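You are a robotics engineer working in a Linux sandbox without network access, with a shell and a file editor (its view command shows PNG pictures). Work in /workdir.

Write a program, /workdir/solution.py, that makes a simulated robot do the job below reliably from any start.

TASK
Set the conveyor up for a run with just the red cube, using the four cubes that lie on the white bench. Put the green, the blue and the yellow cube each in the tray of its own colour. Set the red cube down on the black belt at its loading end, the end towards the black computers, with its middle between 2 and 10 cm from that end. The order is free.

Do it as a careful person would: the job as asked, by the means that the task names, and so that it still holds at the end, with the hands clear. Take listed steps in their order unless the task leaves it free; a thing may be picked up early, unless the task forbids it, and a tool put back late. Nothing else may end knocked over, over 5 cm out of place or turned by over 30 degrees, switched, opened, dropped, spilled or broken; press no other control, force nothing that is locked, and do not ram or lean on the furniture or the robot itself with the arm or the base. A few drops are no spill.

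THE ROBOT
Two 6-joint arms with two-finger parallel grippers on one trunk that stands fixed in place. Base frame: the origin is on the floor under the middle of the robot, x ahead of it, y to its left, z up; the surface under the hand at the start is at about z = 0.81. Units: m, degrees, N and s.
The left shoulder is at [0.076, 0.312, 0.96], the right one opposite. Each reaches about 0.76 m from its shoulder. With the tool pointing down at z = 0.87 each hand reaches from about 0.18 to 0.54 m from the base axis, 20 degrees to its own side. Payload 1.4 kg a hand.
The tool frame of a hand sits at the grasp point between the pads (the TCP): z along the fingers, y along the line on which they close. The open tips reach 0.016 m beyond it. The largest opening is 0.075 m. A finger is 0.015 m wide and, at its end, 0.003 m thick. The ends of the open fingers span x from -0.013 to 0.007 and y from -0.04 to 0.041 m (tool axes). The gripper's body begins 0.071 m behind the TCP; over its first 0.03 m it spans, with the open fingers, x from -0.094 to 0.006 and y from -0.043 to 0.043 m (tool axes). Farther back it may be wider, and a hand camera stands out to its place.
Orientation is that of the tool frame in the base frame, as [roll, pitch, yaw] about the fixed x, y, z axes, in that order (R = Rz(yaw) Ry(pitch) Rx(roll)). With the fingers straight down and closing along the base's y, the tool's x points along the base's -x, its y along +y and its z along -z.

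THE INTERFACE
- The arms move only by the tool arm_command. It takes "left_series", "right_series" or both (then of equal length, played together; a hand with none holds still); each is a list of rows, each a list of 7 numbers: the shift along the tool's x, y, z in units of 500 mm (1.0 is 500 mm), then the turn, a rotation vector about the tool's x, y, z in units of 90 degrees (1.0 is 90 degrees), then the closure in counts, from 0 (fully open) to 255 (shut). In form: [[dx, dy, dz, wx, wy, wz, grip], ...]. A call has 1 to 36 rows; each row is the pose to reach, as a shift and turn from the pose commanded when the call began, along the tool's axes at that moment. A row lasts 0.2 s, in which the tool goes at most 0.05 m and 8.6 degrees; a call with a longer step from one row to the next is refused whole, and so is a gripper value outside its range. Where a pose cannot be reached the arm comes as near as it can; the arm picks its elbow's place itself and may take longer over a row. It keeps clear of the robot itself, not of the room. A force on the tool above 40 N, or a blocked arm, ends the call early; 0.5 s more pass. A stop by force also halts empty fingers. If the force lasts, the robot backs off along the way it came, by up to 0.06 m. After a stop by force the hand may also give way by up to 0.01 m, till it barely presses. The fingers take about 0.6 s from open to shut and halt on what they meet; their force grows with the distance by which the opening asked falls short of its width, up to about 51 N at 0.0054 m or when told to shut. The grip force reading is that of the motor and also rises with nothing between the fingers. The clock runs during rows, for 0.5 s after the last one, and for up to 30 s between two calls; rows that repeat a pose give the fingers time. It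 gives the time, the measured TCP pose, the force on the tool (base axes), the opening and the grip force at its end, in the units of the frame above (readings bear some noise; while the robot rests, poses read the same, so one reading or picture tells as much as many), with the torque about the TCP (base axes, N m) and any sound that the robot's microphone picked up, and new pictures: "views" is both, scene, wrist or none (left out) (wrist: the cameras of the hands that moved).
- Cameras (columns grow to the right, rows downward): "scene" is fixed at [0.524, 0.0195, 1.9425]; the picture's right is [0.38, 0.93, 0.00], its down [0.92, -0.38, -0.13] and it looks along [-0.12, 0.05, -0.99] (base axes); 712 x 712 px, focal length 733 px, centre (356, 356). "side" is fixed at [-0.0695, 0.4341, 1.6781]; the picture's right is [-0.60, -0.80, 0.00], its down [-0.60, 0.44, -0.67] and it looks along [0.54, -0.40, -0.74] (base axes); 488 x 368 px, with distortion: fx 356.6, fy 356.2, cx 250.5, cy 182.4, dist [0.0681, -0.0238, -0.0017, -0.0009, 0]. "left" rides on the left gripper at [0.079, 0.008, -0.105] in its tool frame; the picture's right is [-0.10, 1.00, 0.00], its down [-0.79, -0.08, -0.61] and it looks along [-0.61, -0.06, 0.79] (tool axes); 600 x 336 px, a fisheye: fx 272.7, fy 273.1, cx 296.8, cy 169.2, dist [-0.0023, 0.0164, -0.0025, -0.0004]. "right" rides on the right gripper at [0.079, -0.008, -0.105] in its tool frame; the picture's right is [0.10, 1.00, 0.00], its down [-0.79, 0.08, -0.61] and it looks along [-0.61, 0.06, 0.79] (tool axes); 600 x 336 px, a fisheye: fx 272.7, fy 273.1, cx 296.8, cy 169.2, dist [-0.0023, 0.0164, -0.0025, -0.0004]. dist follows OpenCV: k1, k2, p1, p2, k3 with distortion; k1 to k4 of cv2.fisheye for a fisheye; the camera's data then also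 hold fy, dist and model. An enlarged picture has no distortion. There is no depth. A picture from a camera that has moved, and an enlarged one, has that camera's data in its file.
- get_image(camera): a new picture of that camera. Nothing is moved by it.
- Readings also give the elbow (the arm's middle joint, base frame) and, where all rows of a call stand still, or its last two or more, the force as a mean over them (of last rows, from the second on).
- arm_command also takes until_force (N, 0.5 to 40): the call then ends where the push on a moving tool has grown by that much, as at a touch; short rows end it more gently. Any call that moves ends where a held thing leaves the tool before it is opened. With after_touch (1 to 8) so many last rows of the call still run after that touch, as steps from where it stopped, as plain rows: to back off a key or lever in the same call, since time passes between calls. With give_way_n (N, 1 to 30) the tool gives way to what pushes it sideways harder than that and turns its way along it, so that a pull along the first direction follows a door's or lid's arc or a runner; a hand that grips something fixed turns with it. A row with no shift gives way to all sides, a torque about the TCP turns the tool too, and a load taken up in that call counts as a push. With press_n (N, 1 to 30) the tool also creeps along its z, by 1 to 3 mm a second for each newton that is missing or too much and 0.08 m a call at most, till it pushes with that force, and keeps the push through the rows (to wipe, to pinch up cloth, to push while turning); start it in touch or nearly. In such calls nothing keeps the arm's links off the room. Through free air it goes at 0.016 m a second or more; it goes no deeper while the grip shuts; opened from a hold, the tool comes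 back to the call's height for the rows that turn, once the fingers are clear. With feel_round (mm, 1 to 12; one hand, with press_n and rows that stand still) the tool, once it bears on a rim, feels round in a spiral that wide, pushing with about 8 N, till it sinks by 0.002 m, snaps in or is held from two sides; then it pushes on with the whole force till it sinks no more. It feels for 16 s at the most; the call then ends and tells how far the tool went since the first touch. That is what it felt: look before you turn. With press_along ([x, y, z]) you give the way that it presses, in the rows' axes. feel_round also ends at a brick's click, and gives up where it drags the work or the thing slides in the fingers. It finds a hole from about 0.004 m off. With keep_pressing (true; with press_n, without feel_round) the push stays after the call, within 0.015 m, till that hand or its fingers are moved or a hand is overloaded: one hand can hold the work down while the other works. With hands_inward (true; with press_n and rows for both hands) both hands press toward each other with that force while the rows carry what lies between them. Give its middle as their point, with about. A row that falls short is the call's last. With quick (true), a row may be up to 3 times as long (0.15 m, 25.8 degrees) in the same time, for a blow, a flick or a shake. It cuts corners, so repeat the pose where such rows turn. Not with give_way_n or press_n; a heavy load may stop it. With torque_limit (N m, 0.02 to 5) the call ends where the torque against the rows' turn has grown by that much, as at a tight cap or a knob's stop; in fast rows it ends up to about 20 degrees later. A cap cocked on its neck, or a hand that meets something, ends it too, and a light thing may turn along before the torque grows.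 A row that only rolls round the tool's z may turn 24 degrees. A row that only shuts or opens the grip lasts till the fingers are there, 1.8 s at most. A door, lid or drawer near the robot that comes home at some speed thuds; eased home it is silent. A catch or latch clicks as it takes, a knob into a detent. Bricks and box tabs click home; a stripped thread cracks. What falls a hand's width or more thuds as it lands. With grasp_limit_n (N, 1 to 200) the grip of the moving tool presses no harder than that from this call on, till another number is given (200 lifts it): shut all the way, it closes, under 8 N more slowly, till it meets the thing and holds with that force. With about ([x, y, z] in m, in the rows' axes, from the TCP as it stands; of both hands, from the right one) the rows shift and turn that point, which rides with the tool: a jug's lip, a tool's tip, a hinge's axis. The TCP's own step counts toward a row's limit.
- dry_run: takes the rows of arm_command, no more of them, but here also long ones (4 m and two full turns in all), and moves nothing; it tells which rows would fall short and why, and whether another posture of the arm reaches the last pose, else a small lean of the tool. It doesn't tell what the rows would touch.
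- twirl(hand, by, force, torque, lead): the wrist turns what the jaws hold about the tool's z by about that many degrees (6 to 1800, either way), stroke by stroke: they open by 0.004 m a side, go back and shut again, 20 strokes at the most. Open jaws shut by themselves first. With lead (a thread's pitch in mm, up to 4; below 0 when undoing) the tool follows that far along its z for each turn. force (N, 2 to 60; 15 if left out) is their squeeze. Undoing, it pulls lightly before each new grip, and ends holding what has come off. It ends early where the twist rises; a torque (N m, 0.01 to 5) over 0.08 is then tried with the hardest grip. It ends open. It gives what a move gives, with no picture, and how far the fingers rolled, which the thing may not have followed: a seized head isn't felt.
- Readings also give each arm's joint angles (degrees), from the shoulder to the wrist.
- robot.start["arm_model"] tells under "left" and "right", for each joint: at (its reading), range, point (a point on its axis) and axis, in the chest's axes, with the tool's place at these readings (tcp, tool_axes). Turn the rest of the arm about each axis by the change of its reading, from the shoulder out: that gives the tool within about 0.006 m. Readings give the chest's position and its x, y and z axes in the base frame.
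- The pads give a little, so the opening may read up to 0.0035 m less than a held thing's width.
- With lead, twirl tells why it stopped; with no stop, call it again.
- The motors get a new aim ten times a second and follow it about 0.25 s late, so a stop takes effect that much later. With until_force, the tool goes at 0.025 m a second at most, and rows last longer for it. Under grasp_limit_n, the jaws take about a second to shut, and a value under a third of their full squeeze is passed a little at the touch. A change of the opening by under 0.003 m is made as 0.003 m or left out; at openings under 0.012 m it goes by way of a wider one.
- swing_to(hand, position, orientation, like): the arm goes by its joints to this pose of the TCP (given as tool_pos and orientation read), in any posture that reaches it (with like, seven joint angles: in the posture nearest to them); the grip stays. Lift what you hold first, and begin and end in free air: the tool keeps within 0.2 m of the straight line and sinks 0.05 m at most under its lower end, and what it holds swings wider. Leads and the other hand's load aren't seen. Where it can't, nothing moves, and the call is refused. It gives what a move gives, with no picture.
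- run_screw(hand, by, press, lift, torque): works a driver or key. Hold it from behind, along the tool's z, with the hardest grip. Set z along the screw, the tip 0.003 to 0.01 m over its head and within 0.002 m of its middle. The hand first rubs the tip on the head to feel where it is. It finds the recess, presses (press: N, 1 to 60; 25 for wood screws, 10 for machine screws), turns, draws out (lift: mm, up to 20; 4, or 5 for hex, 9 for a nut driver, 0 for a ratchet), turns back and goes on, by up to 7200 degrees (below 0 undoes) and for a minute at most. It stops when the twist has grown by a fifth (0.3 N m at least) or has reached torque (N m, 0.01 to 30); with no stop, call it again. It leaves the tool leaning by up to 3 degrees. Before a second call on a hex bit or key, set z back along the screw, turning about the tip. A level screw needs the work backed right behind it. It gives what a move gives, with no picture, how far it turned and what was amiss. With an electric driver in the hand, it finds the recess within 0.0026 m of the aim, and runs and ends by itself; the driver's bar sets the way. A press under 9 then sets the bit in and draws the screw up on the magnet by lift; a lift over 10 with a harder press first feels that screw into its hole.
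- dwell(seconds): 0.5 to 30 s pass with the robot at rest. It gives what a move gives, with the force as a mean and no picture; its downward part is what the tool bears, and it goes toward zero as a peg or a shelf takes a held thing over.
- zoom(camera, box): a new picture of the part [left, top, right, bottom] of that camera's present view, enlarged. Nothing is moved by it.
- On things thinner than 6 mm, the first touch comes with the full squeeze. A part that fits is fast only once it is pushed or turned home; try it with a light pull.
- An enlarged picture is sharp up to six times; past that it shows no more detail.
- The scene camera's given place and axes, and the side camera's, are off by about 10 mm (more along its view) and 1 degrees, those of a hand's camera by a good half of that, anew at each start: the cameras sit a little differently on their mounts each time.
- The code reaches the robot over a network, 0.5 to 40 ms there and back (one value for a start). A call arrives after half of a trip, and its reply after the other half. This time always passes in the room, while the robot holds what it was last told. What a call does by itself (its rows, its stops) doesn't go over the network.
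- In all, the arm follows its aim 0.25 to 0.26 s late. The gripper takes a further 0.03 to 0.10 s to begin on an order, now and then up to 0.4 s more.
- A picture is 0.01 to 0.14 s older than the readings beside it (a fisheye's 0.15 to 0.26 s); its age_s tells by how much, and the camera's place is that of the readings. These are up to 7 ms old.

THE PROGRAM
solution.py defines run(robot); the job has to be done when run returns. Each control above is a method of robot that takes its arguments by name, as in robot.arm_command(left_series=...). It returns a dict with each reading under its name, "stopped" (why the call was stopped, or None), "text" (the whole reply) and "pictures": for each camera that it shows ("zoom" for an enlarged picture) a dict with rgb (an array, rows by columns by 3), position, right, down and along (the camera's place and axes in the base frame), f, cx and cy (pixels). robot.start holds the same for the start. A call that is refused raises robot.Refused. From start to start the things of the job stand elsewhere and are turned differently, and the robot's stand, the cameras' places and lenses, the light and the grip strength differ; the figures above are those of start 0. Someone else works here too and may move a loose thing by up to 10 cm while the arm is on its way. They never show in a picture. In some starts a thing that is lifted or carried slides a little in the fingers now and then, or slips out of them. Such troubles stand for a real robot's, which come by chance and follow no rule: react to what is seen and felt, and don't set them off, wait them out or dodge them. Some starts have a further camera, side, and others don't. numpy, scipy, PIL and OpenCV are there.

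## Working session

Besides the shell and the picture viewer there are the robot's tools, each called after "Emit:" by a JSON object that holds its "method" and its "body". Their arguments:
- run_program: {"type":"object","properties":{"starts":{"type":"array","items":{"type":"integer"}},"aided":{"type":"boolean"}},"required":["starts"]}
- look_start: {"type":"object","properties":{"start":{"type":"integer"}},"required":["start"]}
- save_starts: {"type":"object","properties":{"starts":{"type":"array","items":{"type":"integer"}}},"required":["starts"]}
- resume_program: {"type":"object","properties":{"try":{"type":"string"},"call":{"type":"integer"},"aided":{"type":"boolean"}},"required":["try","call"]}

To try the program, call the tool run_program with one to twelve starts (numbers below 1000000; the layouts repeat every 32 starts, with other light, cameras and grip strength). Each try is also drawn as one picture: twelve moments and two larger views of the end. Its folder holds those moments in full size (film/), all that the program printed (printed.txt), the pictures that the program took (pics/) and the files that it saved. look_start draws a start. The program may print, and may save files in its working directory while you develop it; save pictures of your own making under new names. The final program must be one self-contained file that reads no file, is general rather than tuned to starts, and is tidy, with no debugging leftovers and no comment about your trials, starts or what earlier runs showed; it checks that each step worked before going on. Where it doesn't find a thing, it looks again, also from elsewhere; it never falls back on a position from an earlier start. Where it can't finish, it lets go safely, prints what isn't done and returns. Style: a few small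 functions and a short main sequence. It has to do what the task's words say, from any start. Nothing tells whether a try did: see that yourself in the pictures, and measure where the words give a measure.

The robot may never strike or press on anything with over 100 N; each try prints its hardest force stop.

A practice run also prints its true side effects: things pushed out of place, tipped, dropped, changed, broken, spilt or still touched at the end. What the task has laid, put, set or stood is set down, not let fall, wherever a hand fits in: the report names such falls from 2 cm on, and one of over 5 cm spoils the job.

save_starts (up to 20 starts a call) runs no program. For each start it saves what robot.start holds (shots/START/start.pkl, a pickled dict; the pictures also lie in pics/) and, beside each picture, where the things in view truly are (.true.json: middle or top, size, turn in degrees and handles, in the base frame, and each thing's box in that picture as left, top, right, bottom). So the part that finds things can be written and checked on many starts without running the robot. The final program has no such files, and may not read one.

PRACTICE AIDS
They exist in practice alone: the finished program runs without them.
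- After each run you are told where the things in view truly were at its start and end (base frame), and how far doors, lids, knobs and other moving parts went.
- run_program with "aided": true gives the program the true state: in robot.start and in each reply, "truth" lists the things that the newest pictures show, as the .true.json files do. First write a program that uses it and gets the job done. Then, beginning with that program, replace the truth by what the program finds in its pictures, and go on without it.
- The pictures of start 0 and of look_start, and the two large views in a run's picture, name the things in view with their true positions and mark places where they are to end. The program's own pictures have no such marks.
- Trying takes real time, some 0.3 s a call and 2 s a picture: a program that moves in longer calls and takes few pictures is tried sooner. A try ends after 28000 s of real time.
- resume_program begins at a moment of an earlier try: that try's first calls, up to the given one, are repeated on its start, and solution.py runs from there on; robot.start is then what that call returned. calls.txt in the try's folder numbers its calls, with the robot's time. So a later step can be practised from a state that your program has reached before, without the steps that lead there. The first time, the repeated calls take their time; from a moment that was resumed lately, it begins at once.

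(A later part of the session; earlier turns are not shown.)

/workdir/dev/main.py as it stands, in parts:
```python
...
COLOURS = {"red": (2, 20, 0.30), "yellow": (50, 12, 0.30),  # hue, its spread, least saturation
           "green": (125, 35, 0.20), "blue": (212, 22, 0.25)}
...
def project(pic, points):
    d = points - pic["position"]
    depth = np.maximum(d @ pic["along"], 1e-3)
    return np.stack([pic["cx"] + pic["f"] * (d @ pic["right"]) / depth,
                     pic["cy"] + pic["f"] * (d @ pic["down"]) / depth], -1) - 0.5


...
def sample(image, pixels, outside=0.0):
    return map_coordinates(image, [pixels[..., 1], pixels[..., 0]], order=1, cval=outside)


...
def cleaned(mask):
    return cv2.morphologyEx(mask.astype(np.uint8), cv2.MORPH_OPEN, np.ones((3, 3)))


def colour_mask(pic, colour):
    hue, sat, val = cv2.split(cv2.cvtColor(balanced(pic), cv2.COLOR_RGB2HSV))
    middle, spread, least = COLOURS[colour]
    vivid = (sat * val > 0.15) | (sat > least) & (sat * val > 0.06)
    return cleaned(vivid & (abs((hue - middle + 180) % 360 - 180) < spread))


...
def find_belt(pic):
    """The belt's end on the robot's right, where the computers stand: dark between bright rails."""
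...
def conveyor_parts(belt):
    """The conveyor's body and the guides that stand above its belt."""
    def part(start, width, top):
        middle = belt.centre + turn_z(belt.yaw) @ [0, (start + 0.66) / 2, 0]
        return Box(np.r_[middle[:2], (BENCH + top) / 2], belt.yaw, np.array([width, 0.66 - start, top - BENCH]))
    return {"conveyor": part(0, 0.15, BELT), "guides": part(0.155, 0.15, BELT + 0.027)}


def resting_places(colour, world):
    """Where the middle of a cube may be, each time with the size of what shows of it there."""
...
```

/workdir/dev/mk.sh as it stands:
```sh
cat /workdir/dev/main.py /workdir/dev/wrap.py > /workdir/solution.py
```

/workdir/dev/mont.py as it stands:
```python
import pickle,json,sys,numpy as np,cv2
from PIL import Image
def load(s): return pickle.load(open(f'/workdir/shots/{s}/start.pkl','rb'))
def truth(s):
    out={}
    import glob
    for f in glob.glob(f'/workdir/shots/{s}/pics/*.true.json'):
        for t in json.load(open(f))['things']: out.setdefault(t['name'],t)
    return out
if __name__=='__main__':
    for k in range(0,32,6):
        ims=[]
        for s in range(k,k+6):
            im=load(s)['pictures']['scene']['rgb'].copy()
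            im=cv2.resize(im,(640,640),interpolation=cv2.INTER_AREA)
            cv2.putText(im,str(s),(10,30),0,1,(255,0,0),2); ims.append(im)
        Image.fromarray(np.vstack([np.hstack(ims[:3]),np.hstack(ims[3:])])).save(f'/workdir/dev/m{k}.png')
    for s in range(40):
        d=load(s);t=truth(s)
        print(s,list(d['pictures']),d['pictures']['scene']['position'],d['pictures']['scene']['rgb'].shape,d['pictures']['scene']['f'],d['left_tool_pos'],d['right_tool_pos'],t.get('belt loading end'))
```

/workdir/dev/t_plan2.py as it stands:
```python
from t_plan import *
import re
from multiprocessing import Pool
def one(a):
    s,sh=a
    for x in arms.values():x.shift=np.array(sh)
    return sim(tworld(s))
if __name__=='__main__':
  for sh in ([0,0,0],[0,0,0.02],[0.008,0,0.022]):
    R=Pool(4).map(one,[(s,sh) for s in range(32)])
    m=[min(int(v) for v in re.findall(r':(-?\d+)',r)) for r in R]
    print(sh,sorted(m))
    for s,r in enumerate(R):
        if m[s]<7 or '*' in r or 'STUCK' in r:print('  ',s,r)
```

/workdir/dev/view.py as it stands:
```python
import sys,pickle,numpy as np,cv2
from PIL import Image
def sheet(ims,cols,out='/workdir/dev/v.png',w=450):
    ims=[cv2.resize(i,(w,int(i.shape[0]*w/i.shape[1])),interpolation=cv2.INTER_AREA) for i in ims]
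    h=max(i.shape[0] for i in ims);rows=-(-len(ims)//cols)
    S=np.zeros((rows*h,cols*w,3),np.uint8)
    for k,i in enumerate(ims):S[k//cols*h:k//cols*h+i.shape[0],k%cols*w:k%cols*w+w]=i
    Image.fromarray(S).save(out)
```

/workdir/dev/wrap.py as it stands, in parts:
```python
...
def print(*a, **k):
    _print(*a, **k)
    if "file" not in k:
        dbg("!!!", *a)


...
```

```bash
cd /workdir/dev; cat t_plan.py; time python3 t_plan2.py
```

```text
from main import *
from mont import load,truth
import time,sys
class A:
    def __init__(s,side):s.side=side;s.shift=np.zeros(3);s.failed=[]
arms={s:A(s) for s in SIDES}
def tworld(s):
    t=truth(s);w={}
    for n,v in t.items():
        if 'cube' in n or 'tray' in n:
            size=CUBE if 'cube' in n else TRAY
            w[n]=Box(np.r_[v['centre'][:2],BENCH+size[2]/2],v['yaw']%90,size)
    b=Box(np.array(t['belt loading end']['top'])+turn_z(-2)@[-0.002,-0.082,0],-2,None)
    w.update(conveyor_parts(b),belt=b);return w
def sim(w):
    todo=list(COLOURS);o=''
    for k in range(8):
        if not todo:break
        m=plan(arms,w,todo)
        if not m:o+=' STUCK '+str(todo);break
        a=arms[m.side]
        p=max(goal_poses(a,w,m.colour),key=lambda p:with_tilt(p,m.pick)) if m.to_goal else relay_pose(a,arms,w,m.colour,m.pick.pitch)
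        o+=f" {m.colour[0]}{m.side[0]}{'' if m.to_goal else '*'}({m.pick.pitch}:{m.pick.margin*1000:.0f} {p.pitch}:{p.margin*1000:.0f})"
        if m.to_goal:todo.remove(m.colour);del w[m.colour+' cube']
        else:w[m.colour+' cube']=Box(p.point,p.heading%90,CUBE)
    return o
if __name__=='__main__':
    for s in range(32):
        t0=time.time();print(s,sim(tworld(s)),f'{time.time()-t0:.1f}s')
[0, 0, 0] [8, 8, 9, 11, 11, 12, 12, 12, 12, 12, 12, 12, 12, 12, 12, 12, 13, 13, 15, 15, 15, 16, 16, 16, 16, 16, 16, 17, 17, 17, 17, 18]
[0, 0, 0.02] [7, 8, 8, 9, 9, 9, 9, 9, 9, 9, 9, 9, 9, 9, 9, 11, 11, 13, 13, 14, 15, 15, 16, 16, 16, 16, 16, 17, 17, 17, 17, 17]
[0.008, 0, 0.022] [6, 6, 6, 6, 6, 6, 6, 6, 6, 6, 6, 6, 7, 8, 9, 9, 9, 10, 11, 12, 12, 14, 14, 15, 16, 16, 16, 16, 17, 17, 17, 17]
   3  yl(60:20 66:17) gr(48:20 48:16) bl(52:15 52:16) rr(42:19 16:6)
   4  yl(64:19 66:18) bl(68:19 68:17) gr(54:20 54:16) rr(42:19 16:6)
   7  yl(62:19 66:18) bl(56:19 66:18) gr(42:19 48:16) rr(42:20 16:6)
   8  bl(62:20 66:17) gr(48:17 48:16) yl(66:13 66:18) rr(42:20 16:6)
   10  yl(60:20 66:17) bl(52:20 52:16) gr(44:19 46:16) rr*(60:20 60:7) rr(42:20 16:6)
   15  bl(62:17 66:17) yl(50:15 50:16) gl(40:11 38:10) rr(42:19 16:6)
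   18  bl(56:16 66:17) yl(52:16 64:17) gr(40:12 48:16) rr(42:19 16:6)
   20  bl(60:20 66:17) yl(56:19 66:17) gl(42:16 48:16) rr(42:20 16:6)
   24  br(54:16 54:16) yl(54:16 66:17) rr(42:19 18:11) gr(54:6 54:16)
   25  yl(64:19 66:18) bl(62:19 66:18) gl(50:17 50:16) rl*(60:20 60:7) rr(42:19 16:6)
   28  bl(52:17 52:17) yl(54:16 66:17) gr(40:17 48:16) rr(42:16 16:6)
   29  yl(58:17 64:18) bl(48:18 48:16) gr(46:17 48:16) rr(38:11 16:6)
real	1m29.428s
user	2m48.007s
sys	0m5.585s
```

```bash
cd /workdir/dev; sh mk.sh; cat summ.py
```

```text
import sys,re,glob
for d in sorted(sum((glob.glob(f'/workdir/runs/{a}*') for a in sys.argv[1:]),[])):
    print('==',d.split('/')[-1]);o=''
    last=''
    for l in open(d+'/dbg.txt'):
        l=l.strip()
        if l[0].isdigit():last=l.split()[0]
        if l.startswith('> plan'):
            m=re.search(r"margin=\D*64\(([-\d.e]+)\), colour='(\w+)', side='(\w+)'.*heading=\D*64\(([-\d.]+)\), pitch=\D*64\((\d+)\).*to_goal=(\w+)",l)
            o+='\n'+(f" #{last} {m[2]} {m[3][0]} m{float(m[1])*1000:.0f} h{float(m[4]):.0f} p{m[5]}{'' if m[6]=='True' else ' RELAY'}:" if m else l)
        elif l.startswith('> calibrate'):
            o+=' cal'+re.sub(r'array|[()\s]|> calibrate \S+','',l)
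        elif l.startswith('> locate') and '\n' in o:
            m=re.search(r'locate (\w+) (\w+) \[(.*?)\] (\d+) s([\d.]+) \[(.*)\]',l)
            o+=f" {m[2][0]}{m[5]}({','.join(f'{float(v)*1000:.0f}' for v in m[6].split())})" if m else f' NONE#{last}'
        elif l.startswith('> touch_down'):
            m=re.search(r"(True|False).*pitch=\D*64\((\d+)\).*'off', array\(\[(.*)\]",l)
            o+=f" TD{m[1][0]} p{m[2]}({','.join(f'{float(v)*1000:.0f}' for v in m[3].split(','))})"
        elif l.startswith('!!!'):o+=f' [#{last}{l[3:90]}]'
        elif 'set_opening' in l and 'pick' in l:o+=' w'+l.split(' w ')[1].split()[0][3:]
    print(o)
```

Emit:
{"method": "run_program", "body": {"starts": [245,77,244,271,55,236,258,219,1003,1010]}}

```text
start 245: the program ran to its end; ended at 244 s after 116 calls; force stops 0; side effects: none; picture: runs/030_start245/film.png
truly, at the start (base frame, m): yellow cube middle [0.584, 0.223, 0.912], turned -151.0 degrees; yellow tray middle [0.494, 0.357, 0.916], turned 147.0 degrees; blue cube middle [0.591, 0.173, 0.912], turned 95.0 degrees; blue tray middle [0.496, 0.213, 0.916], turned 107.0 degrees; green cube middle [0.592, 0.086, 0.912], turned -10.0 degrees; green tray middle [0.467, -0.106, 0.916], turned -106.0 degrees; red cube middle [0.509, 0.042, 0.912], turned 137.0 degrees; belt loading end top [0.754, 0.053, 0.955], turned -92.0 degrees; stabiliser button middle [0.789, -0.303, 0.879], slid to -0.0 (shut 0.0, open 0.002); near computer button middle [0.758, -0.442, 1.048], slid to -0.0 (shut 0.0, open 0.002); corner jig middle [0.814, -0.105, 0.901], turned -90.0 degrees
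truly, at the end (base frame, m): yellow cube middle [0.495, 0.356, 0.915], turned -38.0 degrees; yellow tray middle [0.494, 0.357, 0.916], turned 147.0 degrees; blue cube middle [0.433, 0.2, 0.915], turned 102.0 degrees; blue tray middle [0.434, 0.203, 0.916], turned 107.0 degrees; green cube middle [0.46, -0.106, 0.915], turned -18.0 degrees; green tray middle [0.47, -0.109, 0.916], turned -106.0 degrees; red cube middle [0.734, 0.033, 0.967], turned 69.0 degrees; belt loading end top [0.754, 0.053, 0.955], turned -91.0 degrees
truly, parts that move: stabiliser button slides from 0 (shut) to 2 (open) mm: -0 at the start, -0 to -0 on the way, -0 at the end; near computer button slides from 0 (shut) to 2 (open) mm: -0 at the start, -0 to -0 on the way, -0 at the end
the blue tray has been moved

start 77: the program ran to its end; ended at 239 s after 114 calls; force stops 0; side effects: none; picture: runs/030_start77/film.png
truly, at the start (base frame, m): yellow cube middle [0.551, 0.178, 0.912], turned -177.0 degrees; yellow tray middle [0.432, 0.239, 0.916], turned -86.0 degrees; blue cube middle [0.563, 0.006, 0.912], turned -147.0 degrees; blue tray middle [0.459, 0.028, 0.916], turned 98.0 degrees; green cube middle [0.576, -0.079, 0.912], turned -103.0 degrees; green tray middle [0.448, -0.237, 0.916], turned 107.0 degrees; red cube middle [0.478, -0.125, 0.912], turned 117.0 degrees; belt loading end top [0.754, -0.097, 0.955], turned -92.0 degrees
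truly, at the end (base frame, m): yellow cube middle [0.429, 0.239, 0.915], turned -173.0 degrees; yellow tray middle [0.432, 0.239, 0.916], turned -86.0 degrees; blue cube middle [0.45, 0.028, 0.915], turned -166.0 degrees; blue tray middle [0.46, 0.028, 0.916], turned 97.0 degrees; green cube middle [0.45, -0.237, 0.915], turned -71.0 degrees; green tray middle [0.451, -0.236, 0.916], turned 107.0 degrees; red cube middle [0.745, -0.106, 0.967], turned 108.0 degrees; belt loading end top [0.754, -0.097, 0.955], turned -91.0 degrees
truly, parts that move: stabiliser button slides from 0 (shut) to 2 (open) mm: -0 at the start, -0 to -0 on the way, -0 at the end

start 244: the program ran to its end; ended at 245 s after 117 calls; force stops 0; side effects: none; picture: runs/030_start244/film.png
truly, at the start (base frame, m): yellow cube middle [0.597, 0.274, 0.912], turned -144.0 degrees; yellow tray middle [0.478, 0.406, 0.916], turned -11.0 degrees; blue cube middle [0.592, 0.183, 0.912], turned 179.0 degrees; blue tray middle [0.488, 0.095, 0.916], turned -102.0 degrees; green cube middle [0.596, 0.045, 0.912], turned 95.0 degrees; green tray middle [0.471, -0.132, 0.916], turned -152.0 degrees; red cube middle [0.498, -0.014, 0.912], turned -164.0 degrees; belt loading end top [0.754, 0.003, 0.955], turned -92.0 degrees; stabiliser button middle [0.789, -0.353, 0.879], slid to -0.0 (shut 0.0, open 0.002); corner jig middle [0.814, -0.155, 0.901], turned -90.0 degrees; near computer button middle [0.758, -0.492, 1.048], slid to -0.0 (shut 0.0, open 0.002)
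truly, at the end (base frame, m): yellow cube middle [0.479, 0.407, 0.915], turned 166.0 degrees; yellow tray middle [0.48, 0.406, 0.916], turned -11.0 degrees; blue cube middle [0.486, 0.096, 0.915], turned 164.0 degrees; blue tray middle [0.488, 0.095, 0.916], turned -102.0 degrees; green cube middle [0.47, -0.13, 0.915], turned 25.0 degrees; green tray middle [0.472, -0.133, 0.916], turned -152.0 degrees; red cube middle [0.733, -0.009, 0.967], turned 157.0 degrees; belt loading end top [0.754, 0.003, 0.955], turned -91.0 degrees
truly, parts that move: stabiliser button slides from 0 (shut) to 2 (open) mm: -0 at the start, -0 to -0 on the way, -0 at the end; near computer button slides from 0 (shut) to 2 (open) mm: -0 at the start, -0 to -0 on the way, -0 at the end

start 271: the program ran to its end; ended at 246 s after 119 calls; force stops 0; side effects: none; picture: runs/030_start271/film.png
truly, at the start (base frame, m): yellow cube middle [0.58, 0.19, 0.912], turned -90.0 degrees; yellow tray middle [0.585, 0.288, 0.916], turned 151.0 degrees; blue cube middle [0.562, 0.134, 0.912], turned 102.0 degrees; blue tray middle [0.419, 0.115, 0.916], turned -138.0 degrees; green cube middle [0.602, -0.021, 0.912], turned -35.0 degrees; green tray middle [0.513, -0.173, 0.916], turned -20.0 degrees; red cube middle [0.526, -0.058, 0.912], turned 123.0 degrees; belt loading end top [0.754, 0.003, 0.955], turned -92.0 degrees; stabiliser button middle [0.789, -0.353, 0.879], slid to -0.0 (shut 0.0, open 0.002); corner jig middle [0.814, -0.155, 0.901], turned -90.0 degrees; near computer button middle [0.758, -0.492, 1.048], slid to -0.0 (shut 0.0, open 0.002)
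truly, at the end (base frame, m): yellow cube middle [0.576, 0.293, 0.915], turned -103.0 degrees; yellow tray middle [0.586, 0.288, 0.916], turned 151.0 degrees; blue cube middle [0.42, 0.119, 0.915], turned 43.0 degrees; blue tray middle [0.419, 0.115, 0.916], turned -138.0 degrees; green cube middle [0.515, -0.174, 0.915], turned -33.0 degrees; green tray middle [0.516, -0.176, 0.916], turned -20.0 degrees; red cube middle [0.734, -0.003, 0.967], turned 114.0 degrees; belt loading end top [0.754, 0.003, 0.955], turned -91.0 degrees
truly, parts that move: stabiliser button slides from 0 (shut) to 2 (open) mm: -0 at the start, -0 to -0 on the way, -0 at the end; near computer button slides from 0 (shut) to 2 (open) mm: -0 at the start, -0 to -0 on the way, -0 at the end

start 55: the program ran to its end; ended at 247 s after 120 calls; force stops 0; side effects: none; picture: runs/030_start55/film.png
truly, at the start (base frame, m): yellow cube middle [0.598, 0.138, 0.912], turned 5.0 degrees; yellow tray middle [0.462, 0.3, 0.916], turned 72.0 degrees; blue cube middle [0.598, -0.016, 0.912], turned -39.0 degrees; blue tray middle [0.493, 0.001, 0.916], turned -3.0 degrees; green cube middle [0.602, -0.124, 0.912], turned 175.0 degrees; green tray middle [0.545, -0.256, 0.916], turned -84.0 degrees; red cube middle [0.536, -0.163, 0.912], turned -179.0 degrees; belt loading end top [0.754, -0.097, 0.955], turned -92.0 degrees
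truly, at the end (base frame, m): yellow cube middle [0.468, 0.303, 0.915], turned -18.0 degrees; yellow tray middle [0.464, 0.3, 0.916], turned 72.0 degrees; blue cube middle [0.497, 0.003, 0.915], turned -4.0 degrees; blue tray middle [0.497, -0.002, 0.916], turned -4.0 degrees; green cube middle [0.539, -0.257, 0.915], turned -174.0 degrees; green tray middle [0.546, -0.256, 0.916], turned -83.0 degrees; red cube middle [0.749, -0.111, 0.967], turned -155.0 degrees; belt loading end top [0.754, -0.097, 0.955], turned -91.0 degrees
truly, parts that move: stabiliser button slides from 0 (shut) to 2 (open) mm: -0 at the start, -0 to -0 on the way, -0 at the end; near computer button slides from 0 (shut) to 2 (open) mm: -0 at the start, -0 to -0 on the way, -0 at the end

start 236: the program ran to its end; ended at 233 s after 113 calls; force stops 0; side effects: none; picture: runs/030_start236/film.png
truly, at the start (base frame, m): yellow cube middle [0.535, 0.185, 0.912], turned 17.0 degrees; yellow tray middle [0.382, 0.289, 0.916], turned -88.0 degrees; blue cube middle [0.529, 0.096, 0.912], turned -47.0 degrees; blue tray middle [0.374, 0.146, 0.916], turned -166.0 degrees; green cube middle [0.568, -0.025, 0.912], turned 39.0 degrees; green tray middle [0.536, -0.216, 0.916], turned -79.0 degrees; red cube middle [0.442, -0.07, 0.912], turned -123.0 degrees; belt loading end top [0.704, -0.047, 0.955], turned -92.0 degrees; stabiliser button middle [0.739, -0.403, 0.879], slid to -0.0 (shut 0.0, open 0.002); near computer button middle [0.708, -0.542, 1.048], slid to -0.0 (shut 0.0, open 0.002); corner jig middle [0.764, -0.205, 0.901], turned -90.0 degrees
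truly, at the end (base frame, m): yellow cube middle [0.381, 0.289, 0.915], turned -2.0 degrees; yellow tray middle [0.382, 0.289, 0.916], turned -88.0 degrees; blue cube middle [0.375, 0.15, 0.915], turned -76.0 degrees; blue tray middle [0.374, 0.146, 0.916], turned -167.0 degrees; green cube middle [0.537, -0.217, 0.915], turned 14.0 degrees; green tray middle [0.54, -0.215, 0.916], turned -79.0 degrees; red cube middle [0.678, -0.054, 0.967], turned -157.0 degrees; belt loading end top [0.704, -0.047, 0.955], turned -91.0 degrees
truly, parts that move: stabiliser button slides from 0 (shut) to 2 (open) mm: -0 at the start, -0 to -0 on the way, -0 at the end; near computer button slides from 0 (shut) to 2 (open) mm: -0 at the start, -0 to -0 on the way, -0 at the end; pump button slides from 0 (shut) to 2 (open) mm: -0 at the start, -0 to -0 on the way, -0 at the end

start 258: the program ran to its end; ended at 261 s after 123 calls; force stops 0; side effects: none; picture: runs/030_start258/film.png
truly, at the start (base frame, m): yellow cube middle [0.567, 0.135, 0.912], turned -177.0 degrees; yellow tray middle [0.551, 0.336, 0.916], turned 5.0 degrees; blue cube middle [0.571, 0.091, 0.912], turned 27.0 degrees; blue tray middle [0.443, 0.119, 0.916], turned 159.0 degrees; green cube middle [0.587, -0.045, 0.912], turned -147.0 degrees; green tray middle [0.491, -0.221, 0.916], turned -64.0 degrees; red cube middle [0.531, -0.066, 0.912], turned -95.0 degrees; belt loading end top [0.754, -0.047, 0.955], turned -92.0 degrees
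truly, at the end (base frame, m): yellow cube middle [0.543, 0.336, 0.915], turned -85.0 degrees; yellow tray middle [0.554, 0.336, 0.916], turned 5.0 degrees; blue cube middle [0.444, 0.119, 0.915], turned 71.0 degrees; blue tray middle [0.446, 0.117, 0.916], turned 159.0 degrees; green cube middle [0.495, -0.219, 0.915], turned -155.0 degrees; green tray middle [0.497, -0.22, 0.916], turned -64.0 degrees; red cube middle [0.741, -0.068, 0.967], turned -71.0 degrees; belt loading end top [0.754, -0.047, 0.955], turned -91.0 degrees
truly, parts that move: stabiliser button slides from 0 (shut) to 2 (open) mm: -0 at the start, -0 to -0 on the way, -0 at the end; near computer button slides from 0 (shut) to 2 (open) mm: -0 at the start, -0 to -0 on the way, -0 at the end
the green tray has been moved
the bench has changed

start 219: the program ran to its end; ended at 251 s after 120 calls; force stops 0; side effects: none; picture: runs/030_start219/film.png
truly, at the start (base frame, m): yellow cube middle [0.574, 0.119, 0.912], turned 147.0 degrees; yellow tray middle [0.542, 0.213, 0.916], turned -154.0 degrees; blue cube middle [0.574, -0.018, 0.912], turned 93.0 degrees; blue tray middle [0.449, 0.018, 0.916], turned -44.0 degrees; green cube middle [0.587, -0.102, 0.912], turned -23.0 degrees; green tray middle [0.535, -0.248, 0.916], turned -44.0 degrees; red cube middle [0.518, -0.129, 0.912], turned 153.0 degrees; belt loading end top [0.754, -0.097, 0.955], turned -92.0 degrees
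truly, at the end (base frame, m): yellow cube middle [0.54, 0.213, 0.915], turned -152.0 degrees; yellow tray middle [0.543, 0.213, 0.916], turned -154.0 degrees; blue cube middle [0.443, 0.014, 0.915], turned 135.0 degrees; blue tray middle [0.45, 0.019, 0.916], turned -44.0 degrees; green cube middle [0.537, -0.251, 0.915], turned -39.0 degrees; green tray middle [0.535, -0.248, 0.916], turned -44.0 degrees; red cube middle [0.744, -0.099, 0.967], turned -163.0 degrees; belt loading end top [0.754, -0.097, 0.955], turned -91.0 degrees
truly, parts that move: stabiliser button slides from 0 (shut) to 2 (open) mm: -0 at the start, -0 to -0 on the way, -0 at the end; near computer button slides from 0 (shut) to 2 (open) mm: -0 at the start, -0 to -0 on the way, -0 at the end

start 1003: the program ran to its end; ended at 262 s after 126 calls; force stops 0; side effects: none; picture: runs/030_start1003/film.png
truly, at the start (base frame, m): yellow cube middle [0.576, 0.125, 0.912], turned -96.0 degrees; yellow tray middle [0.483, 0.289, 0.916], turned 17.0 degrees; blue cube middle [0.568, -0.035, 0.912], turned 26.0 degrees; blue tray middle [0.423, 0.055, 0.916], turned 58.0 degrees; green cube middle [0.555, -0.111, 0.912], turned -142.0 degrees; green tray middle [0.612, -0.262, 0.916], turned -101.0 degrees; red cube middle [0.482, -0.149, 0.912], turned -162.0 degrees; belt loading end top [0.754, -0.097, 0.955], turned -92.0 degrees
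truly, at the end (base frame, m): yellow cube middle [0.486, 0.289, 0.915], turned -73.0 degrees; yellow tray middle [0.483, 0.289, 0.916], turned 17.0 degrees; blue cube middle [0.449, -0.044, 0.915], turned 53.0 degrees; blue tray middle [0.453, -0.035, 0.916], turned 59.0 degrees; green cube middle [0.611, -0.266, 0.915], turned 169.0 degrees; green tray middle [0.616, -0.262, 0.916], turned -101.0 degrees; red cube middle [0.749, -0.102, 0.967], turned -164.0 degrees; belt loading end top [0.754, -0.097, 0.955], turned -91.0 degrees
truly, parts that move: stabiliser button slides from 0 (shut) to 2 (open) mm: -0 at the start, -0 to -0 on the way, -0 at the end; near computer button slides from 0 (shut) to 2 (open) mm: -0 at the start, -0 to -0 on the way, -0 at the end; pump button slides from 0 (shut) to 2 (open) mm: -0 at the start, -0 to -0 on the way, -0 at the end
the blue tray has been moved
the bench has changed

start 1010: the program ran to its end; ended at 358 s after 177 calls; force stops 0; side effects: none; picture: runs/030_start1010/film.png
truly, at the start (base frame, m): yellow cube middle [0.574, 0.201, 0.912], turned -171.0 degrees; yellow tray middle [0.583, 0.291, 0.916], turned 83.0 degrees; blue cube middle [0.574, 0.148, 0.912], turned 118.0 degrees; blue tray middle [0.42, 0.08, 0.916], turned -78.0 degrees; green cube middle [0.606, -0.026, 0.912], turned 161.0 degrees; green tray middle [0.563, -0.173, 0.916], turned -76.0 degrees; red cube middle [0.536, -0.048, 0.912], turned -30.0 degrees; belt loading end top [0.754, 0.003, 0.955], turned -92.0 degrees; stabiliser button middle [0.789, -0.353, 0.879], slid to -0.0 (shut 0.0, open 0.002); corner jig middle [0.814, -0.155, 0.901], turned -90.0 degrees; near computer button middle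 [0.758, -0.492, 1.048], slid to -0.0 (shut 0.0, open 0.002)
truly, at the end (base frame, m): yellow cube middle [0.581, 0.29, 0.915], turned 173.0 degrees; yellow tray middle [0.585, 0.291, 0.916], turned 82.0 degrees; blue cube middle [0.418, 0.074, 0.915], turned -175.0 degrees; blue tray middle [0.42, 0.08, 0.916], turned -78.0 degrees; green cube middle [0.603, -0.118, 0.915], turned -163.0 degrees; green tray middle [0.609, -0.116, 0.916], turned -74.0 degrees; red cube middle [0.728, -0.005, 0.967], turned -25.0 degrees; belt loading end top [0.754, 0.003, 0.955], turned -91.0 degrees
truly, parts that move: stabiliser button slides from 0 (shut) to 2 (open) mm: -0 at the start, -0 to -0 on the way, -0 at the end; near computer button slides from 0 (shut) to 2 (open) mm: -0 at the start, -0 to -0 on the way, -0 at the end; pump button slides from 0 (shut) to 2 (open) mm: -0 at the start, -0 to -0 on the way, -0 at the end
the green cube is not seen where the map has it
```

```bash
cd /workdir/dev; python3 summ.py 030_start1010 030_start258 030_start1003 030_start245; grep -n "find_things" ../runs/030_start258/dbg.txt | cut -c1-420 | head -12
```

```text
== 030_start1003
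 calTrue,[0.0053,0.0064,-0.0079],[-0.009,-0.0023,0.0092] calTrue,[0.0027,0.036,0.0129],[-0.007,-0.0068,0.0084]
 #16 green r m18 h38 p58: [#19 the blue tray has been moved] [#19 the bench has changed]
 #22 yellow l m18 h-5 p64: c1.00(3,8,-2) c1.00(4,8,-2) w242 t0.88(5,17,-3) t0.93(6,15,-4) TDT p66(3,-3,-1)
 #46 green r m17 h38 p46: c1.00(7,14,15) c1.00(6,12,11) w242 t0.99(-1,-1,16) t0.93(-3,-1,11) TDT p46(3,1,-0)
 #72 red r m19 h19 p42: c1.00(1,10,15) c1.00(0,11,13) w242 TDT p20(0,1,12)
 #99 blue r m18 h26 p56: c1.00(5,17,14) c1.00(5,17,11) w242 t0.89(4,23,10) t0.93(4,23,7) TDT p66(-2,-2,-2)
== 030_start1010
 calTrue,[0.0003,-0.0009,-0.0115],[-0.0037,0.0014,-0.0037] calTrue,[0.0029,0.007,0.0145],[-0.0031,0.0043,-0.0028]
 #16 blue l m18 h-61 p62: c0.93(-6,-14,-5) c1.00(-8,-12,-5) w242 t0.87(-1,-7,-5) t0.92(2,-6,-4) TDT p66(2,-4,-0)
 #40 yellow l m17 h9 p52: c1.00(3,-14,-6) c1.00(2,-11,-5) w242 t0.92(0,-12,-6) t0.92(0,-15,-4) TDT p66(1,-1,-2)
 #67 green r m11 h70 p38: NONE#70 NONE#72 NONE#74 NONE#77 NONE#79 [#79 the green cube is not seen where the map has it] NONE#86 t0.71(13,15,12) NONE#86 c1.00(6,6,15) NONE#86 c1.00(12,4,18) NONE#86 t0.73(-17,2,19) t0.83(2,15,15) NONE#94 c0.83(-3,10,12) NONE#94 NONE#94 c0.60(-37,73,5) NONE#98 t0.79(-8,12,16) NONE#98 NONE#98 NONE#98 NONE#98 c0.67(18,-19,29) calTrue,[0.0088,0.0049,0.0162],[-0.0024,0.0042,-0.004]
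 #99 green r m10 h-11 p38: c0.85(-0,14,20) c0.99(1,10,19) w242 t1.00(1,4,22) t0.93(1,4,18) TDT p48(3,1,-3)
 #126 red l m7 h-31 p54 RELAY: c1.00(-5,-11,-5) c1.00(-4,-10,-4) w242 TDT p54(1,0,-1)
 #150 red l m11 h-23 p44: c1.00(-2,-14,-7) c1.00(-2,-13,-6) w242 TDT p18(-1,0,-2)
== 030_start245
 calTrue,[0.0273,-0.0213,-0.0011],[-0.0019,-0.009,0.0076] calTrue,[0.0204,-0.0145,-0.0044],[0.0013,0.005,0.0038]
 #13 green l m17 h-10 p54: c1.00(23,-23,2) c1.00(23,-24,1) w241 [#26 the blue tray has been moved] t0.92(25,-24,5) t0.93(25,-24,5) TDT p54(-0,-2,6)
 #41 yellow l m17 h-62 p56: c1.00(18,-24,-2) c1.00(16,-22,-1) w241 t0.88(20,-20,2) t0.93(20,-19,0) TDT p66(1,-2,1)
 #65 blue l m18 h5 p62: c1.00(23,-22,-0) c1.00(23,-20,-1) w241 t0.92(23,-24,1) t0.93(24,-23,-0) TDT p66(0,-2,4)
 #89 red l m14 h38 p42: c1.00(24,-23,2) c1.00(25,-21,2) w241 TDT p19(-1,-0,2)
== 030_start258
 calTrue,[-0.011,-0.0475,-0.0119],[0.0037,-0.0007,-0.0056] calTrue,[-0.0009,-0.0302,-0.006],[-0.0016,0.0023,0.0045]
 #13 green r m18 h32 p54: [#15 the green tray has been moved] [#15 the bench has changed]
 #18 green r m17 h32 p42: c0.74(-2,-34,0) NONE#23 NONE#25 c0.75(-2,-37,1) w241 t1.00(-0,-38,-0) t1.00(-1,-38,-1) TDT p48(7,-0,-3)
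 #47 yellow l m16 h-79 p54: c1.00(-10,-47,-6) c1.00(-9,-48,-5) w241 t0.92(-14,-49,-7) t0.93(-14,-50,-6) TDT p66(3,0,-0)
 #73 blue l m18 h-64 p58: c1.00(-8,-45,-7) c1.00(-6,-46,-6) w239 t0.92(-4,-43,-6) t0.92(-3,-43,-6) TDT p66(4,-2,2)
 #98 red r m16 h-5 p42: c1.00(-3,-38,-3) c1.00(-1,-43,-3) w241 TDT p20(-0,-1,4)
6:   > find_things 1.3s belt [ 0.7552 -0.0951  0.955 ] -4 s0.41; green tray [ 0.495  -0.1791  0.916 ] 25 s1.00; blue tray [0.4513 0.1659 0.916 ] 68 s1.00; yellow tray [0.5656 0.3869 0.916 ] 3 s0.96; red cube [ 0.5376 -0.0239  0.9125] 85 s1.00; yellow cube [0.5782 0.1798 0.9125] 3 s1.00; green cube [ 0.5951 -0.0041  0.9125] 32 s1.00; blue cube [0.5813 0.1348 0.9125] 26 s1.00
36:   > find_things 0.9s belt [ 0.7552 -0.0951  0.955 ] -4 s0.41; green tray [ 0.4993 -0.1886  0.916 ] 22 s0.71; blue tray [0.4514 0.1659 0.916 ] 68 s1.00; yellow tray [0.5656 0.3869 0.916 ] 3 s0.96; yellow cube [0.5781 0.1798 0.9125] 2 s1.00; green cube [ 0.595  -0.0041  0.9125] 32 s1.00; blue cube [0.5813 0.1347 0.9125] 26 s1.00
42:   > find_things 1.2s belt [ 0.7552 -0.0951  0.955 ] -4 s0.41; green tray [ 0.4951 -0.1792  0.916 ] 25 s1.00; blue tray [0.4514 0.1661 0.916 ] 68 s1.00; yellow tray [0.5655 0.387  0.916 ] 4 s0.96; red cube [ 0.5377 -0.024   0.9125] 85 s1.00; yellow cube [0.5782 0.1798 0.9125] 3 s1.00; green cube [ 0.595  -0.0041  0.9125] 32 s1.00; blue cube [0.5812 0.1347 0.9125] 26 s1.00
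46:   > find_things 0.9s belt [ 0.7552 -0.0951  0.955 ] -4 s0.41; green tray [ 0.4952 -0.1795  0.916 ] 25 s0.79; blue tray [0.4514 0.166  0.916 ] 68 s1.00; yellow tray [0.5655 0.3869 0.916 ] 3 s0.96; yellow cube [0.5781 0.1798 0.9125] 3 s1.00; green cube [ 0.595  -0.0041  0.9125] 32 s1.00; blue cube [0.5813 0.1347 0.9125] 26 s1.00
65:   > find_things 0.8s belt [ 0.7552 -0.0951  0.955 ] -4 s0.41; green tray [ 0.495 -0.179  0.916] 25 s0.95; blue tray [0.4513 0.166  0.916 ] 68 s1.00; yellow tray [0.5655 0.387  0.916 ] 3 s0.97; red cube [ 0.5376 -0.0239  0.9125] 85 s1.00; yellow cube [0.5781 0.1798 0.9125] 3 s1.00; blue cube [0.5812 0.1347 0.9125] 26 s1.00
82:   > find_things 1.3s belt [ 0.7552 -0.0951  0.955 ] -4 s0.41; green tray [ 0.5007 -0.1784  0.916 ] 25 s1.00; blue tray [0.4513 0.166  0.916 ] 68 s1.00; yellow tray [0.5655 0.3871 0.916 ] 4 s0.96; red cube [ 0.5376 -0.0239  0.9125] 85 s1.00; yellow cube [0.5781 0.1798 0.9125] 3 s1.00; green cube [ 0.4993 -0.1769  0.9155] 23 s1.00; blue cube [0.5813 0.1347 0.9125] 26 s1.00
86:   > find_things 0.9s belt [ 0.7552 -0.0951  0.955 ] -4 s0.41; green tray [ 0.5008 -0.1783  0.916 ] 25 s1.00; blue tray [0.4512 0.1657 0.916 ] 68 s0.89; red cube [ 0.5376 -0.0239  0.9125] 85 s1.00; yellow cube [0.578  0.1785 0.9125] 2 s0.95; green cube [ 0.4993 -0.1768  0.9155] 23 s1.00; blue cube [0.5813 0.1347 0.9125] 26 s1.00
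99:   > find_things 0.9s belt [ 0.7552 -0.0951  0.955 ] -4 s0.41; green tray [ 0.5007 -0.1783  0.916 ] 25 s1.00; blue tray [0.4513 0.1659 0.916 ] 68 s1.00; yellow tray [0.5661 0.3876 0.916 ] 3 s0.74; red cube [ 0.5377 -0.0241  0.9125] 86 s1.00; green cube [ 0.4993 -0.1769  0.9155] 23 s1.00; blue cube [0.5813 0.1347 0.9125] 26 s1.00
117:   > find_things 1.2s belt [ 0.7552 -0.0951  0.955 ] -4 s0.41; green tray [ 0.5007 -0.1783  0.916 ] 25 s1.00; blue tray [0.4514 0.166  0.916 ] 68 s1.00; yellow tray [0.5686 0.3872 0.916 ] 3 s0.95; red cube [ 0.5377 -0.024   0.9125] 86 s1.00; yellow cube [0.5584 0.3855 0.9155] 4 s1.00; green cube [ 0.4992 -0.1768  0.9155] 23 s1.00; blue cube [0.5813 0.1348 0.9125] 26 s1.00
121:   > find_things 0.9s belt [ 0.7552 -0.0951  0.955 ] -4 s0.41; green tray [ 0.5007 -0.1783  0.916 ] 25 s1.00; yellow tray [0.5686 0.3873 0.916 ] 3 s0.97; red cube [ 0.5376 -0.0238  0.9125] 85 s1.00; yellow cube [0.5584 0.3856 0.9155] 4 s1.00; green cube [ 0.4993 -0.1768  0.9155] 23 s1.00
134:   > find_things 0.9s belt [ 0.7552 -0.0951  0.955 ] -4 s0.41; green tray [ 0.5007 -0.1783  0.916 ] 24 s1.00; blue tray [0.4519 0.1658 0.916 ] 68 s0.77; yellow tray [0.5687 0.3873 0.916 ] 3 s0.95; red cube [ 0.5376 -0.024   0.9125] 85 s1.00; yellow cube [0.5585 0.3856 0.9155] 4 s1.00; green cube [ 0.4993 -0.1768  0.9155] 23 s1.00
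151:   > find_things 1.2s belt [ 0.7552 -0.0951  0.955 ] -4 s0.41; green tray [ 0.5006 -0.1784  0.916 ] 25 s1.00; blue tray [0.4547 0.1643 0.916 ] 68 s1.00; yellow tray [0.5686 0.3872 0.916 ] 3 s0.96; red cube [ 0.5377 -0.0238  0.9125] 85 s1.00; yellow cube [0.5584 0.3856 0.9155] 4 s1.00; green cube [ 0.4993 -0.1769  0.9155] 23 s1.00; blue cube [0.4532 0.166  0.9155] 70 s1.00
```

View /workdir/runs/030_start1010/film.png

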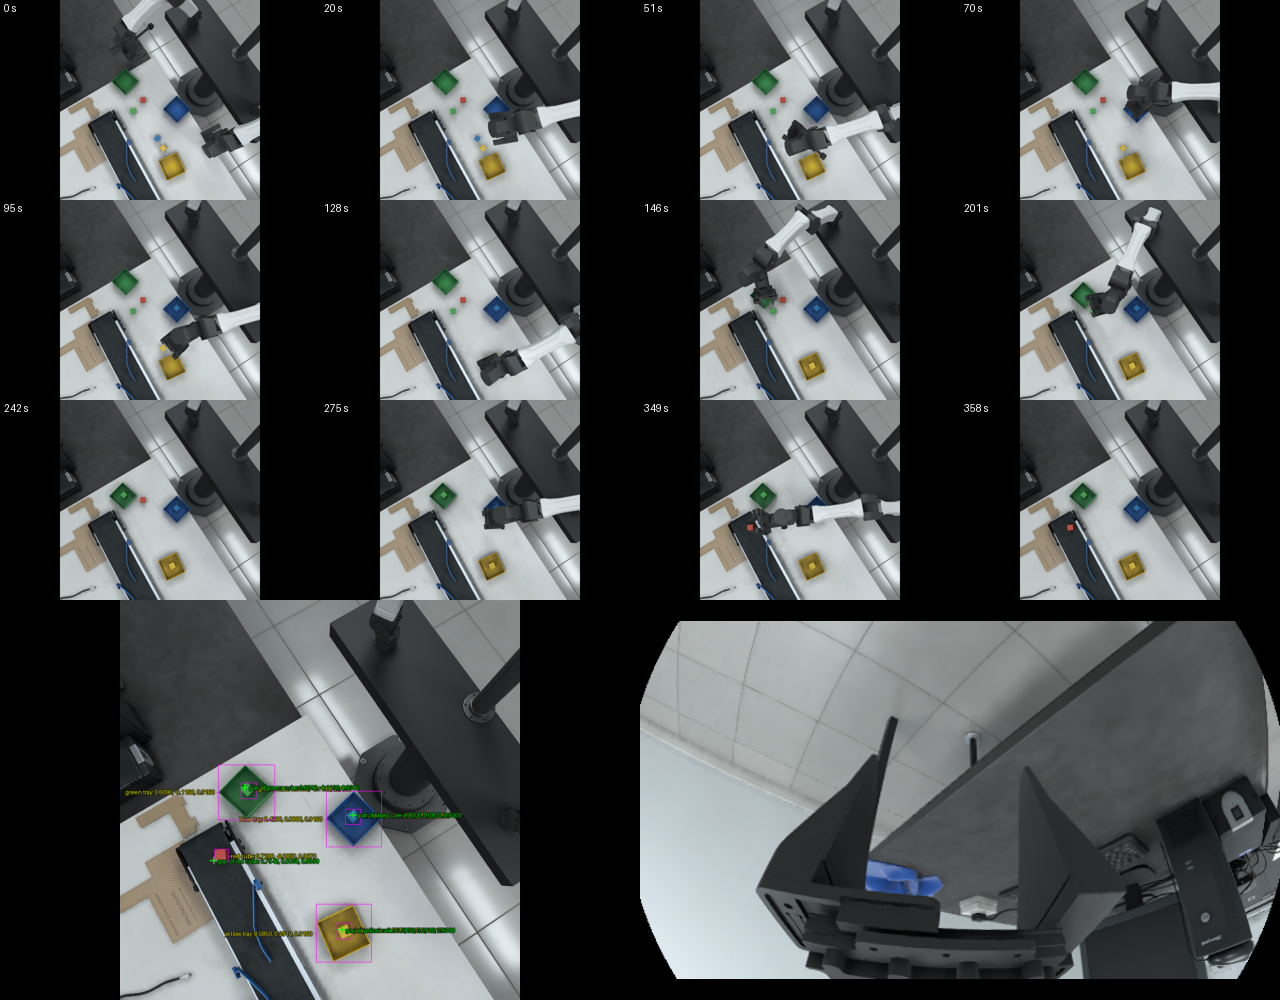

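```bash
cd /workdir/dev; cat show.py; grep -nE "^(6[6-9]|7[0-9]|8[0-3]) " ../runs/030_start1010/dbg.txt | cut -c1-200; grep -n "find_things" ../runs/030_start1010/dbg.txt | sed -n '7,9p' | cut -c1-420
cat > t5.py <<'E'
from main import *
import pickle
from view import sheet
L=pickle.load(open('/workdir/runs/030_start1010/log.pkl','rb'))
ims=[list(e[4]['pictures'].values())[0]['rgb'] for e in L if e[0] in (69,70,72,79) and e[4]['pictures']]
L=pickle.load(open('/workdir/runs/030_start258/log.pkl','rb'))
ims+=[list(e[4]['pictures'].values())[0]['rgb'] for e in L if 20<e[0]<29 and e[1]=='zoom']
sheet(ims,4,w=380)
E
python3 t5.py
```

```text
import sys,pickle,numpy as np,cv2
from view import sheet
# show.py run n1 n2 ... [w=450] [c=3]
run=sys.argv[1];w=450;c=3;ims=[]
L={}
for a in sys.argv[2:]:
    if a.startswith('w='):w=int(a[2:]);continue
    if a.startswith('c='):c=int(a[2:]);continue
    if '_' in a:run=a;continue
    if run not in L:L[run]={e[0]:e for e in pickle.load(open(f'/workdir/runs/{run}/log.pkl','rb'))}
    for p in L[run][int(a)][4]['pictures'].values():
        im=p['rgb'].copy();cv2.putText(im,a,(10,40),0,1.3,(255,0,255),3);ims.append(im)
sheet(ims,c,w=w)
110:66 137.1 r map_bench/park 4 [0.2003, -0.5505, 1.0292] [-180.0, 19.9, 119.9] F [1.5, 0.2, 1.6] w 0.0749 
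111:67 get_image map_bench/scene_picture {'camera': 'scene'}
114:68 146.1 r pick/go_over 36 [0.5993, -0.0468, 1.0129] [-168.7, 56.6, -101.7] F [-4.7, -1.0, -0.6] w 0.0441 
115:69 get_image pick/update_map/scene_picture {'camera': 'scene'}
117:70 zoom pick/aim_at_cube/picture {'camera': 'right', 'box': [190, 0, 410, 220]}
119:71 149.6 r pick/go_over 10 [0.6073, -0.0185, 0.9668] [-176.0, 54.1, -106.2] F [-8.4, -3.4, -4.0] w 0.0441 
120:72 zoom pick/aim_at_cube/picture {'camera': 'right', 'box': [190, 0, 410, 220]}
122:73 151.0 r pick/go_over 4 [0.611, -0.0152, 0.9758] [-175.1, 54.5, -106.3] F [-10.0, -3.8, -2.8] w 0.0441 
123:74 zoom pick/aim_at_cube/picture {'camera': 'right', 'box': [190, 0, 410, 220]}
125:75 152.4 r pick/go_over 4 [0.6099, -0.016, 0.9562] [-177.7, 53.3, -108.4] F [7.4, 2.0, 1.2] w 0.0441 
126:76 154.0 r pick/go_over 5 [0.6083, -0.0177, 0.9679] [-176.3, 53.5, -107.5] F [7.3, 2.7, 0.9] w 0.0441 
127:77 zoom pick/aim_at_cube/picture {'camera': 'right', 'box': [190, 0, 410, 220]}
129:78 155.5 r pick/go_over 4 [0.6103, -0.0161, 0.974] [-174.6, 54.4, -105.9] F [14.2, 4.5, 3.3] w 0.0441 
130:79 zoom pick/aim_at_cube/picture {'camera': 'right', 'box': [190, 0, 410, 220]}
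133:80 156.9 l map_bench/park 4 [0.2002, 0.55, 1.0299] [-179.5, 19.9, -120.0] F [0.2, 0.9, -0.9] w 0.0749 
134:81 158.7 r map_bench/park/rise 6 [0.6084, -0.0169, 1.0022] [-170.6, 55.9, -102.6] F [-4.2, -1.4, -1.7] w 0.0441 
135:82 165.2 r map_bench/park 30 [0.2016, -0.5492, 1.0289] [179.2, 20.2, 120.2] F [-0.4, 3.3, -1.9] w 0.0749 
136:83 get_image map_bench/scene_picture {'camera': 'scene'}
112:   > find_things 1.1s belt [ 0.7499 -0.0726  0.955 ] -2 s0.41; green tray [ 0.5662 -0.1649  0.916 ] 14 s1.00; blue tray [0.4213 0.0879 0.916 ] 13 s1.00; yellow tray [0.5852 0.2999 0.916 ] 83 s1.00; red cube [ 0.5384 -0.0405  0.9125] 59 s1.00; yellow cube [0.5812 0.2981 0.9155] 83 s1.00; green cube [ 0.6085 -0.0177  0.9125] 70 s1.00; blue cube [0.4201 0.0822 0.9155] 5 s1.00
116:   > find_things 0.8s belt [ 0.7499 -0.0726  0.955 ] -2 s0.41; blue tray [0.4213 0.0879 0.916 ] 13 s1.00; yellow tray [0.5852 0.3    0.916 ] 83 s1.00; red cube [ 0.5384 -0.0405  0.9125] 59 s1.00; yellow cube [0.5812 0.2981 0.9155] 83 s1.00; green cube [ 0.6085 -0.0179  0.9125] 71 s1.00; blue cube [0.4202 0.0821 0.9155] 5 s1.00
137:   > find_things 1.2s belt [ 0.7499 -0.0726  0.955 ] -2 s0.41; green tray [ 0.6074 -0.1083  0.916 ] 17 s1.00; blue tray [0.4214 0.088  0.916 ] 13 s1.00; yellow tray [0.5851 0.2999 0.916 ] 83 s1.00; red cube [ 0.5384 -0.0405  0.9125] 59 s1.00; yellow cube [0.5812 0.2981 0.9155] 83 s1.00; green cube [ 0.6085 -0.0179  0.9125] 71 s1.00; blue cube [0.4202 0.0821 0.9155] 5 s1.00
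```

View /workdir/dev/v.png

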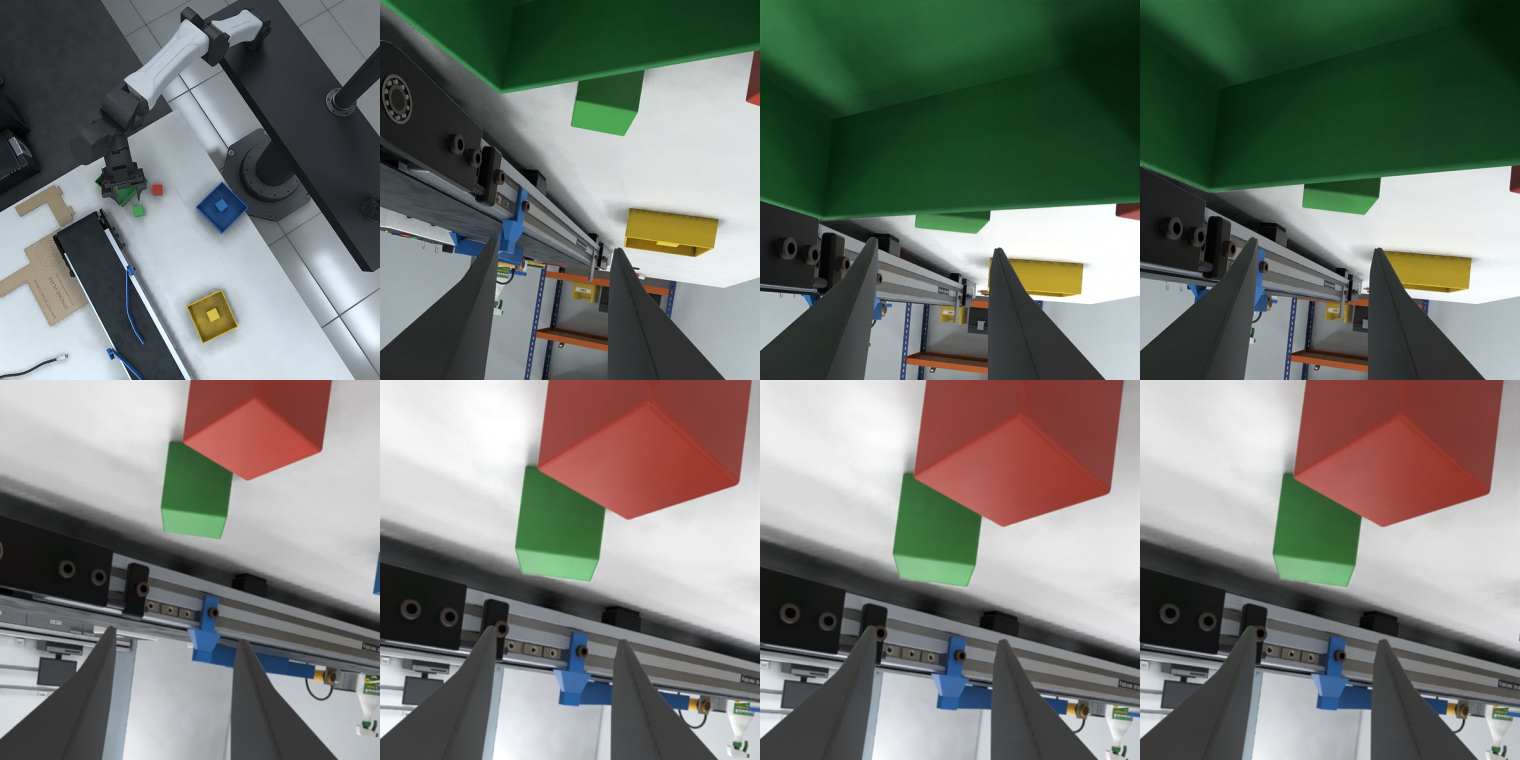

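```bash
cd /workdir/dev; cp main.py main_v6.py; cat > t_diff.py <<'E'
from main import *
import pickle,glob
from multiprocessing import Pool
def amount(before,after,world):
    bench=list(resting_places('red',world))[-1][0]
    fresh = sum(cleaned(colour_mask(after, c) > cv2.dilate(colour_mask(before, c), np.ones((9, 9)))) for c in COLOURS)
    return int(sample(fresh,project(after,bench)).sum())
def f(d):
    L=pickle.load(open(d+'/log.pkl','rb'));out=[]
    ref=None
    for e in L:
        if e[1]!='get_image':continue
        p=e[4]['pictures']['scene']
        if e[2].startswith('map_bench'):ref=p
        elif e[2].startswith('pick') and ref:
            b=find_belt(ref);w={**conveyor_parts(b),'belt':b}
            out.append((amount(ref,p,w),d.split('/')[-1],e[0]))
    return out
runs=[d for p in ('009','010','014','015','025','030') for d in sorted(glob.glob(f'/workdir/runs/{p}*'))]
with Pool(2) as p: R=[r for o in p.map(f,runs,1) for r in o]
print(len(R),[r for r in sorted(R) if r[0]>0])
E
time python3 t_diff.py; grep -l "bench has changed" ../runs/0{09,10,14,15,25,30}*/printed.txt
```

```text
188 [(1, '009_start24', 18), (1, '009_start24', 95), (1, '015_start25', 91), (3, '009_start6', 16), (4, '009_start6', 117), (4, '030_start245', 67), (5, '009_start6', 66), (6, '014_start18', 88), (6, '015_start17', 44), (7, '009_start6', 171), (130, '030_start1010', 69), (138, '030_start245', 15), (176, '014_start10', 65), (333, '015_start23', 19), (506, '030_start1003', 19)]
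../runs/015_start23/printed.txt
../runs/030_start1003/printed.txt
../runs/030_start258/printed.txt
real	1m6.751s
user	1m55.345s
sys	0m14.137s
```

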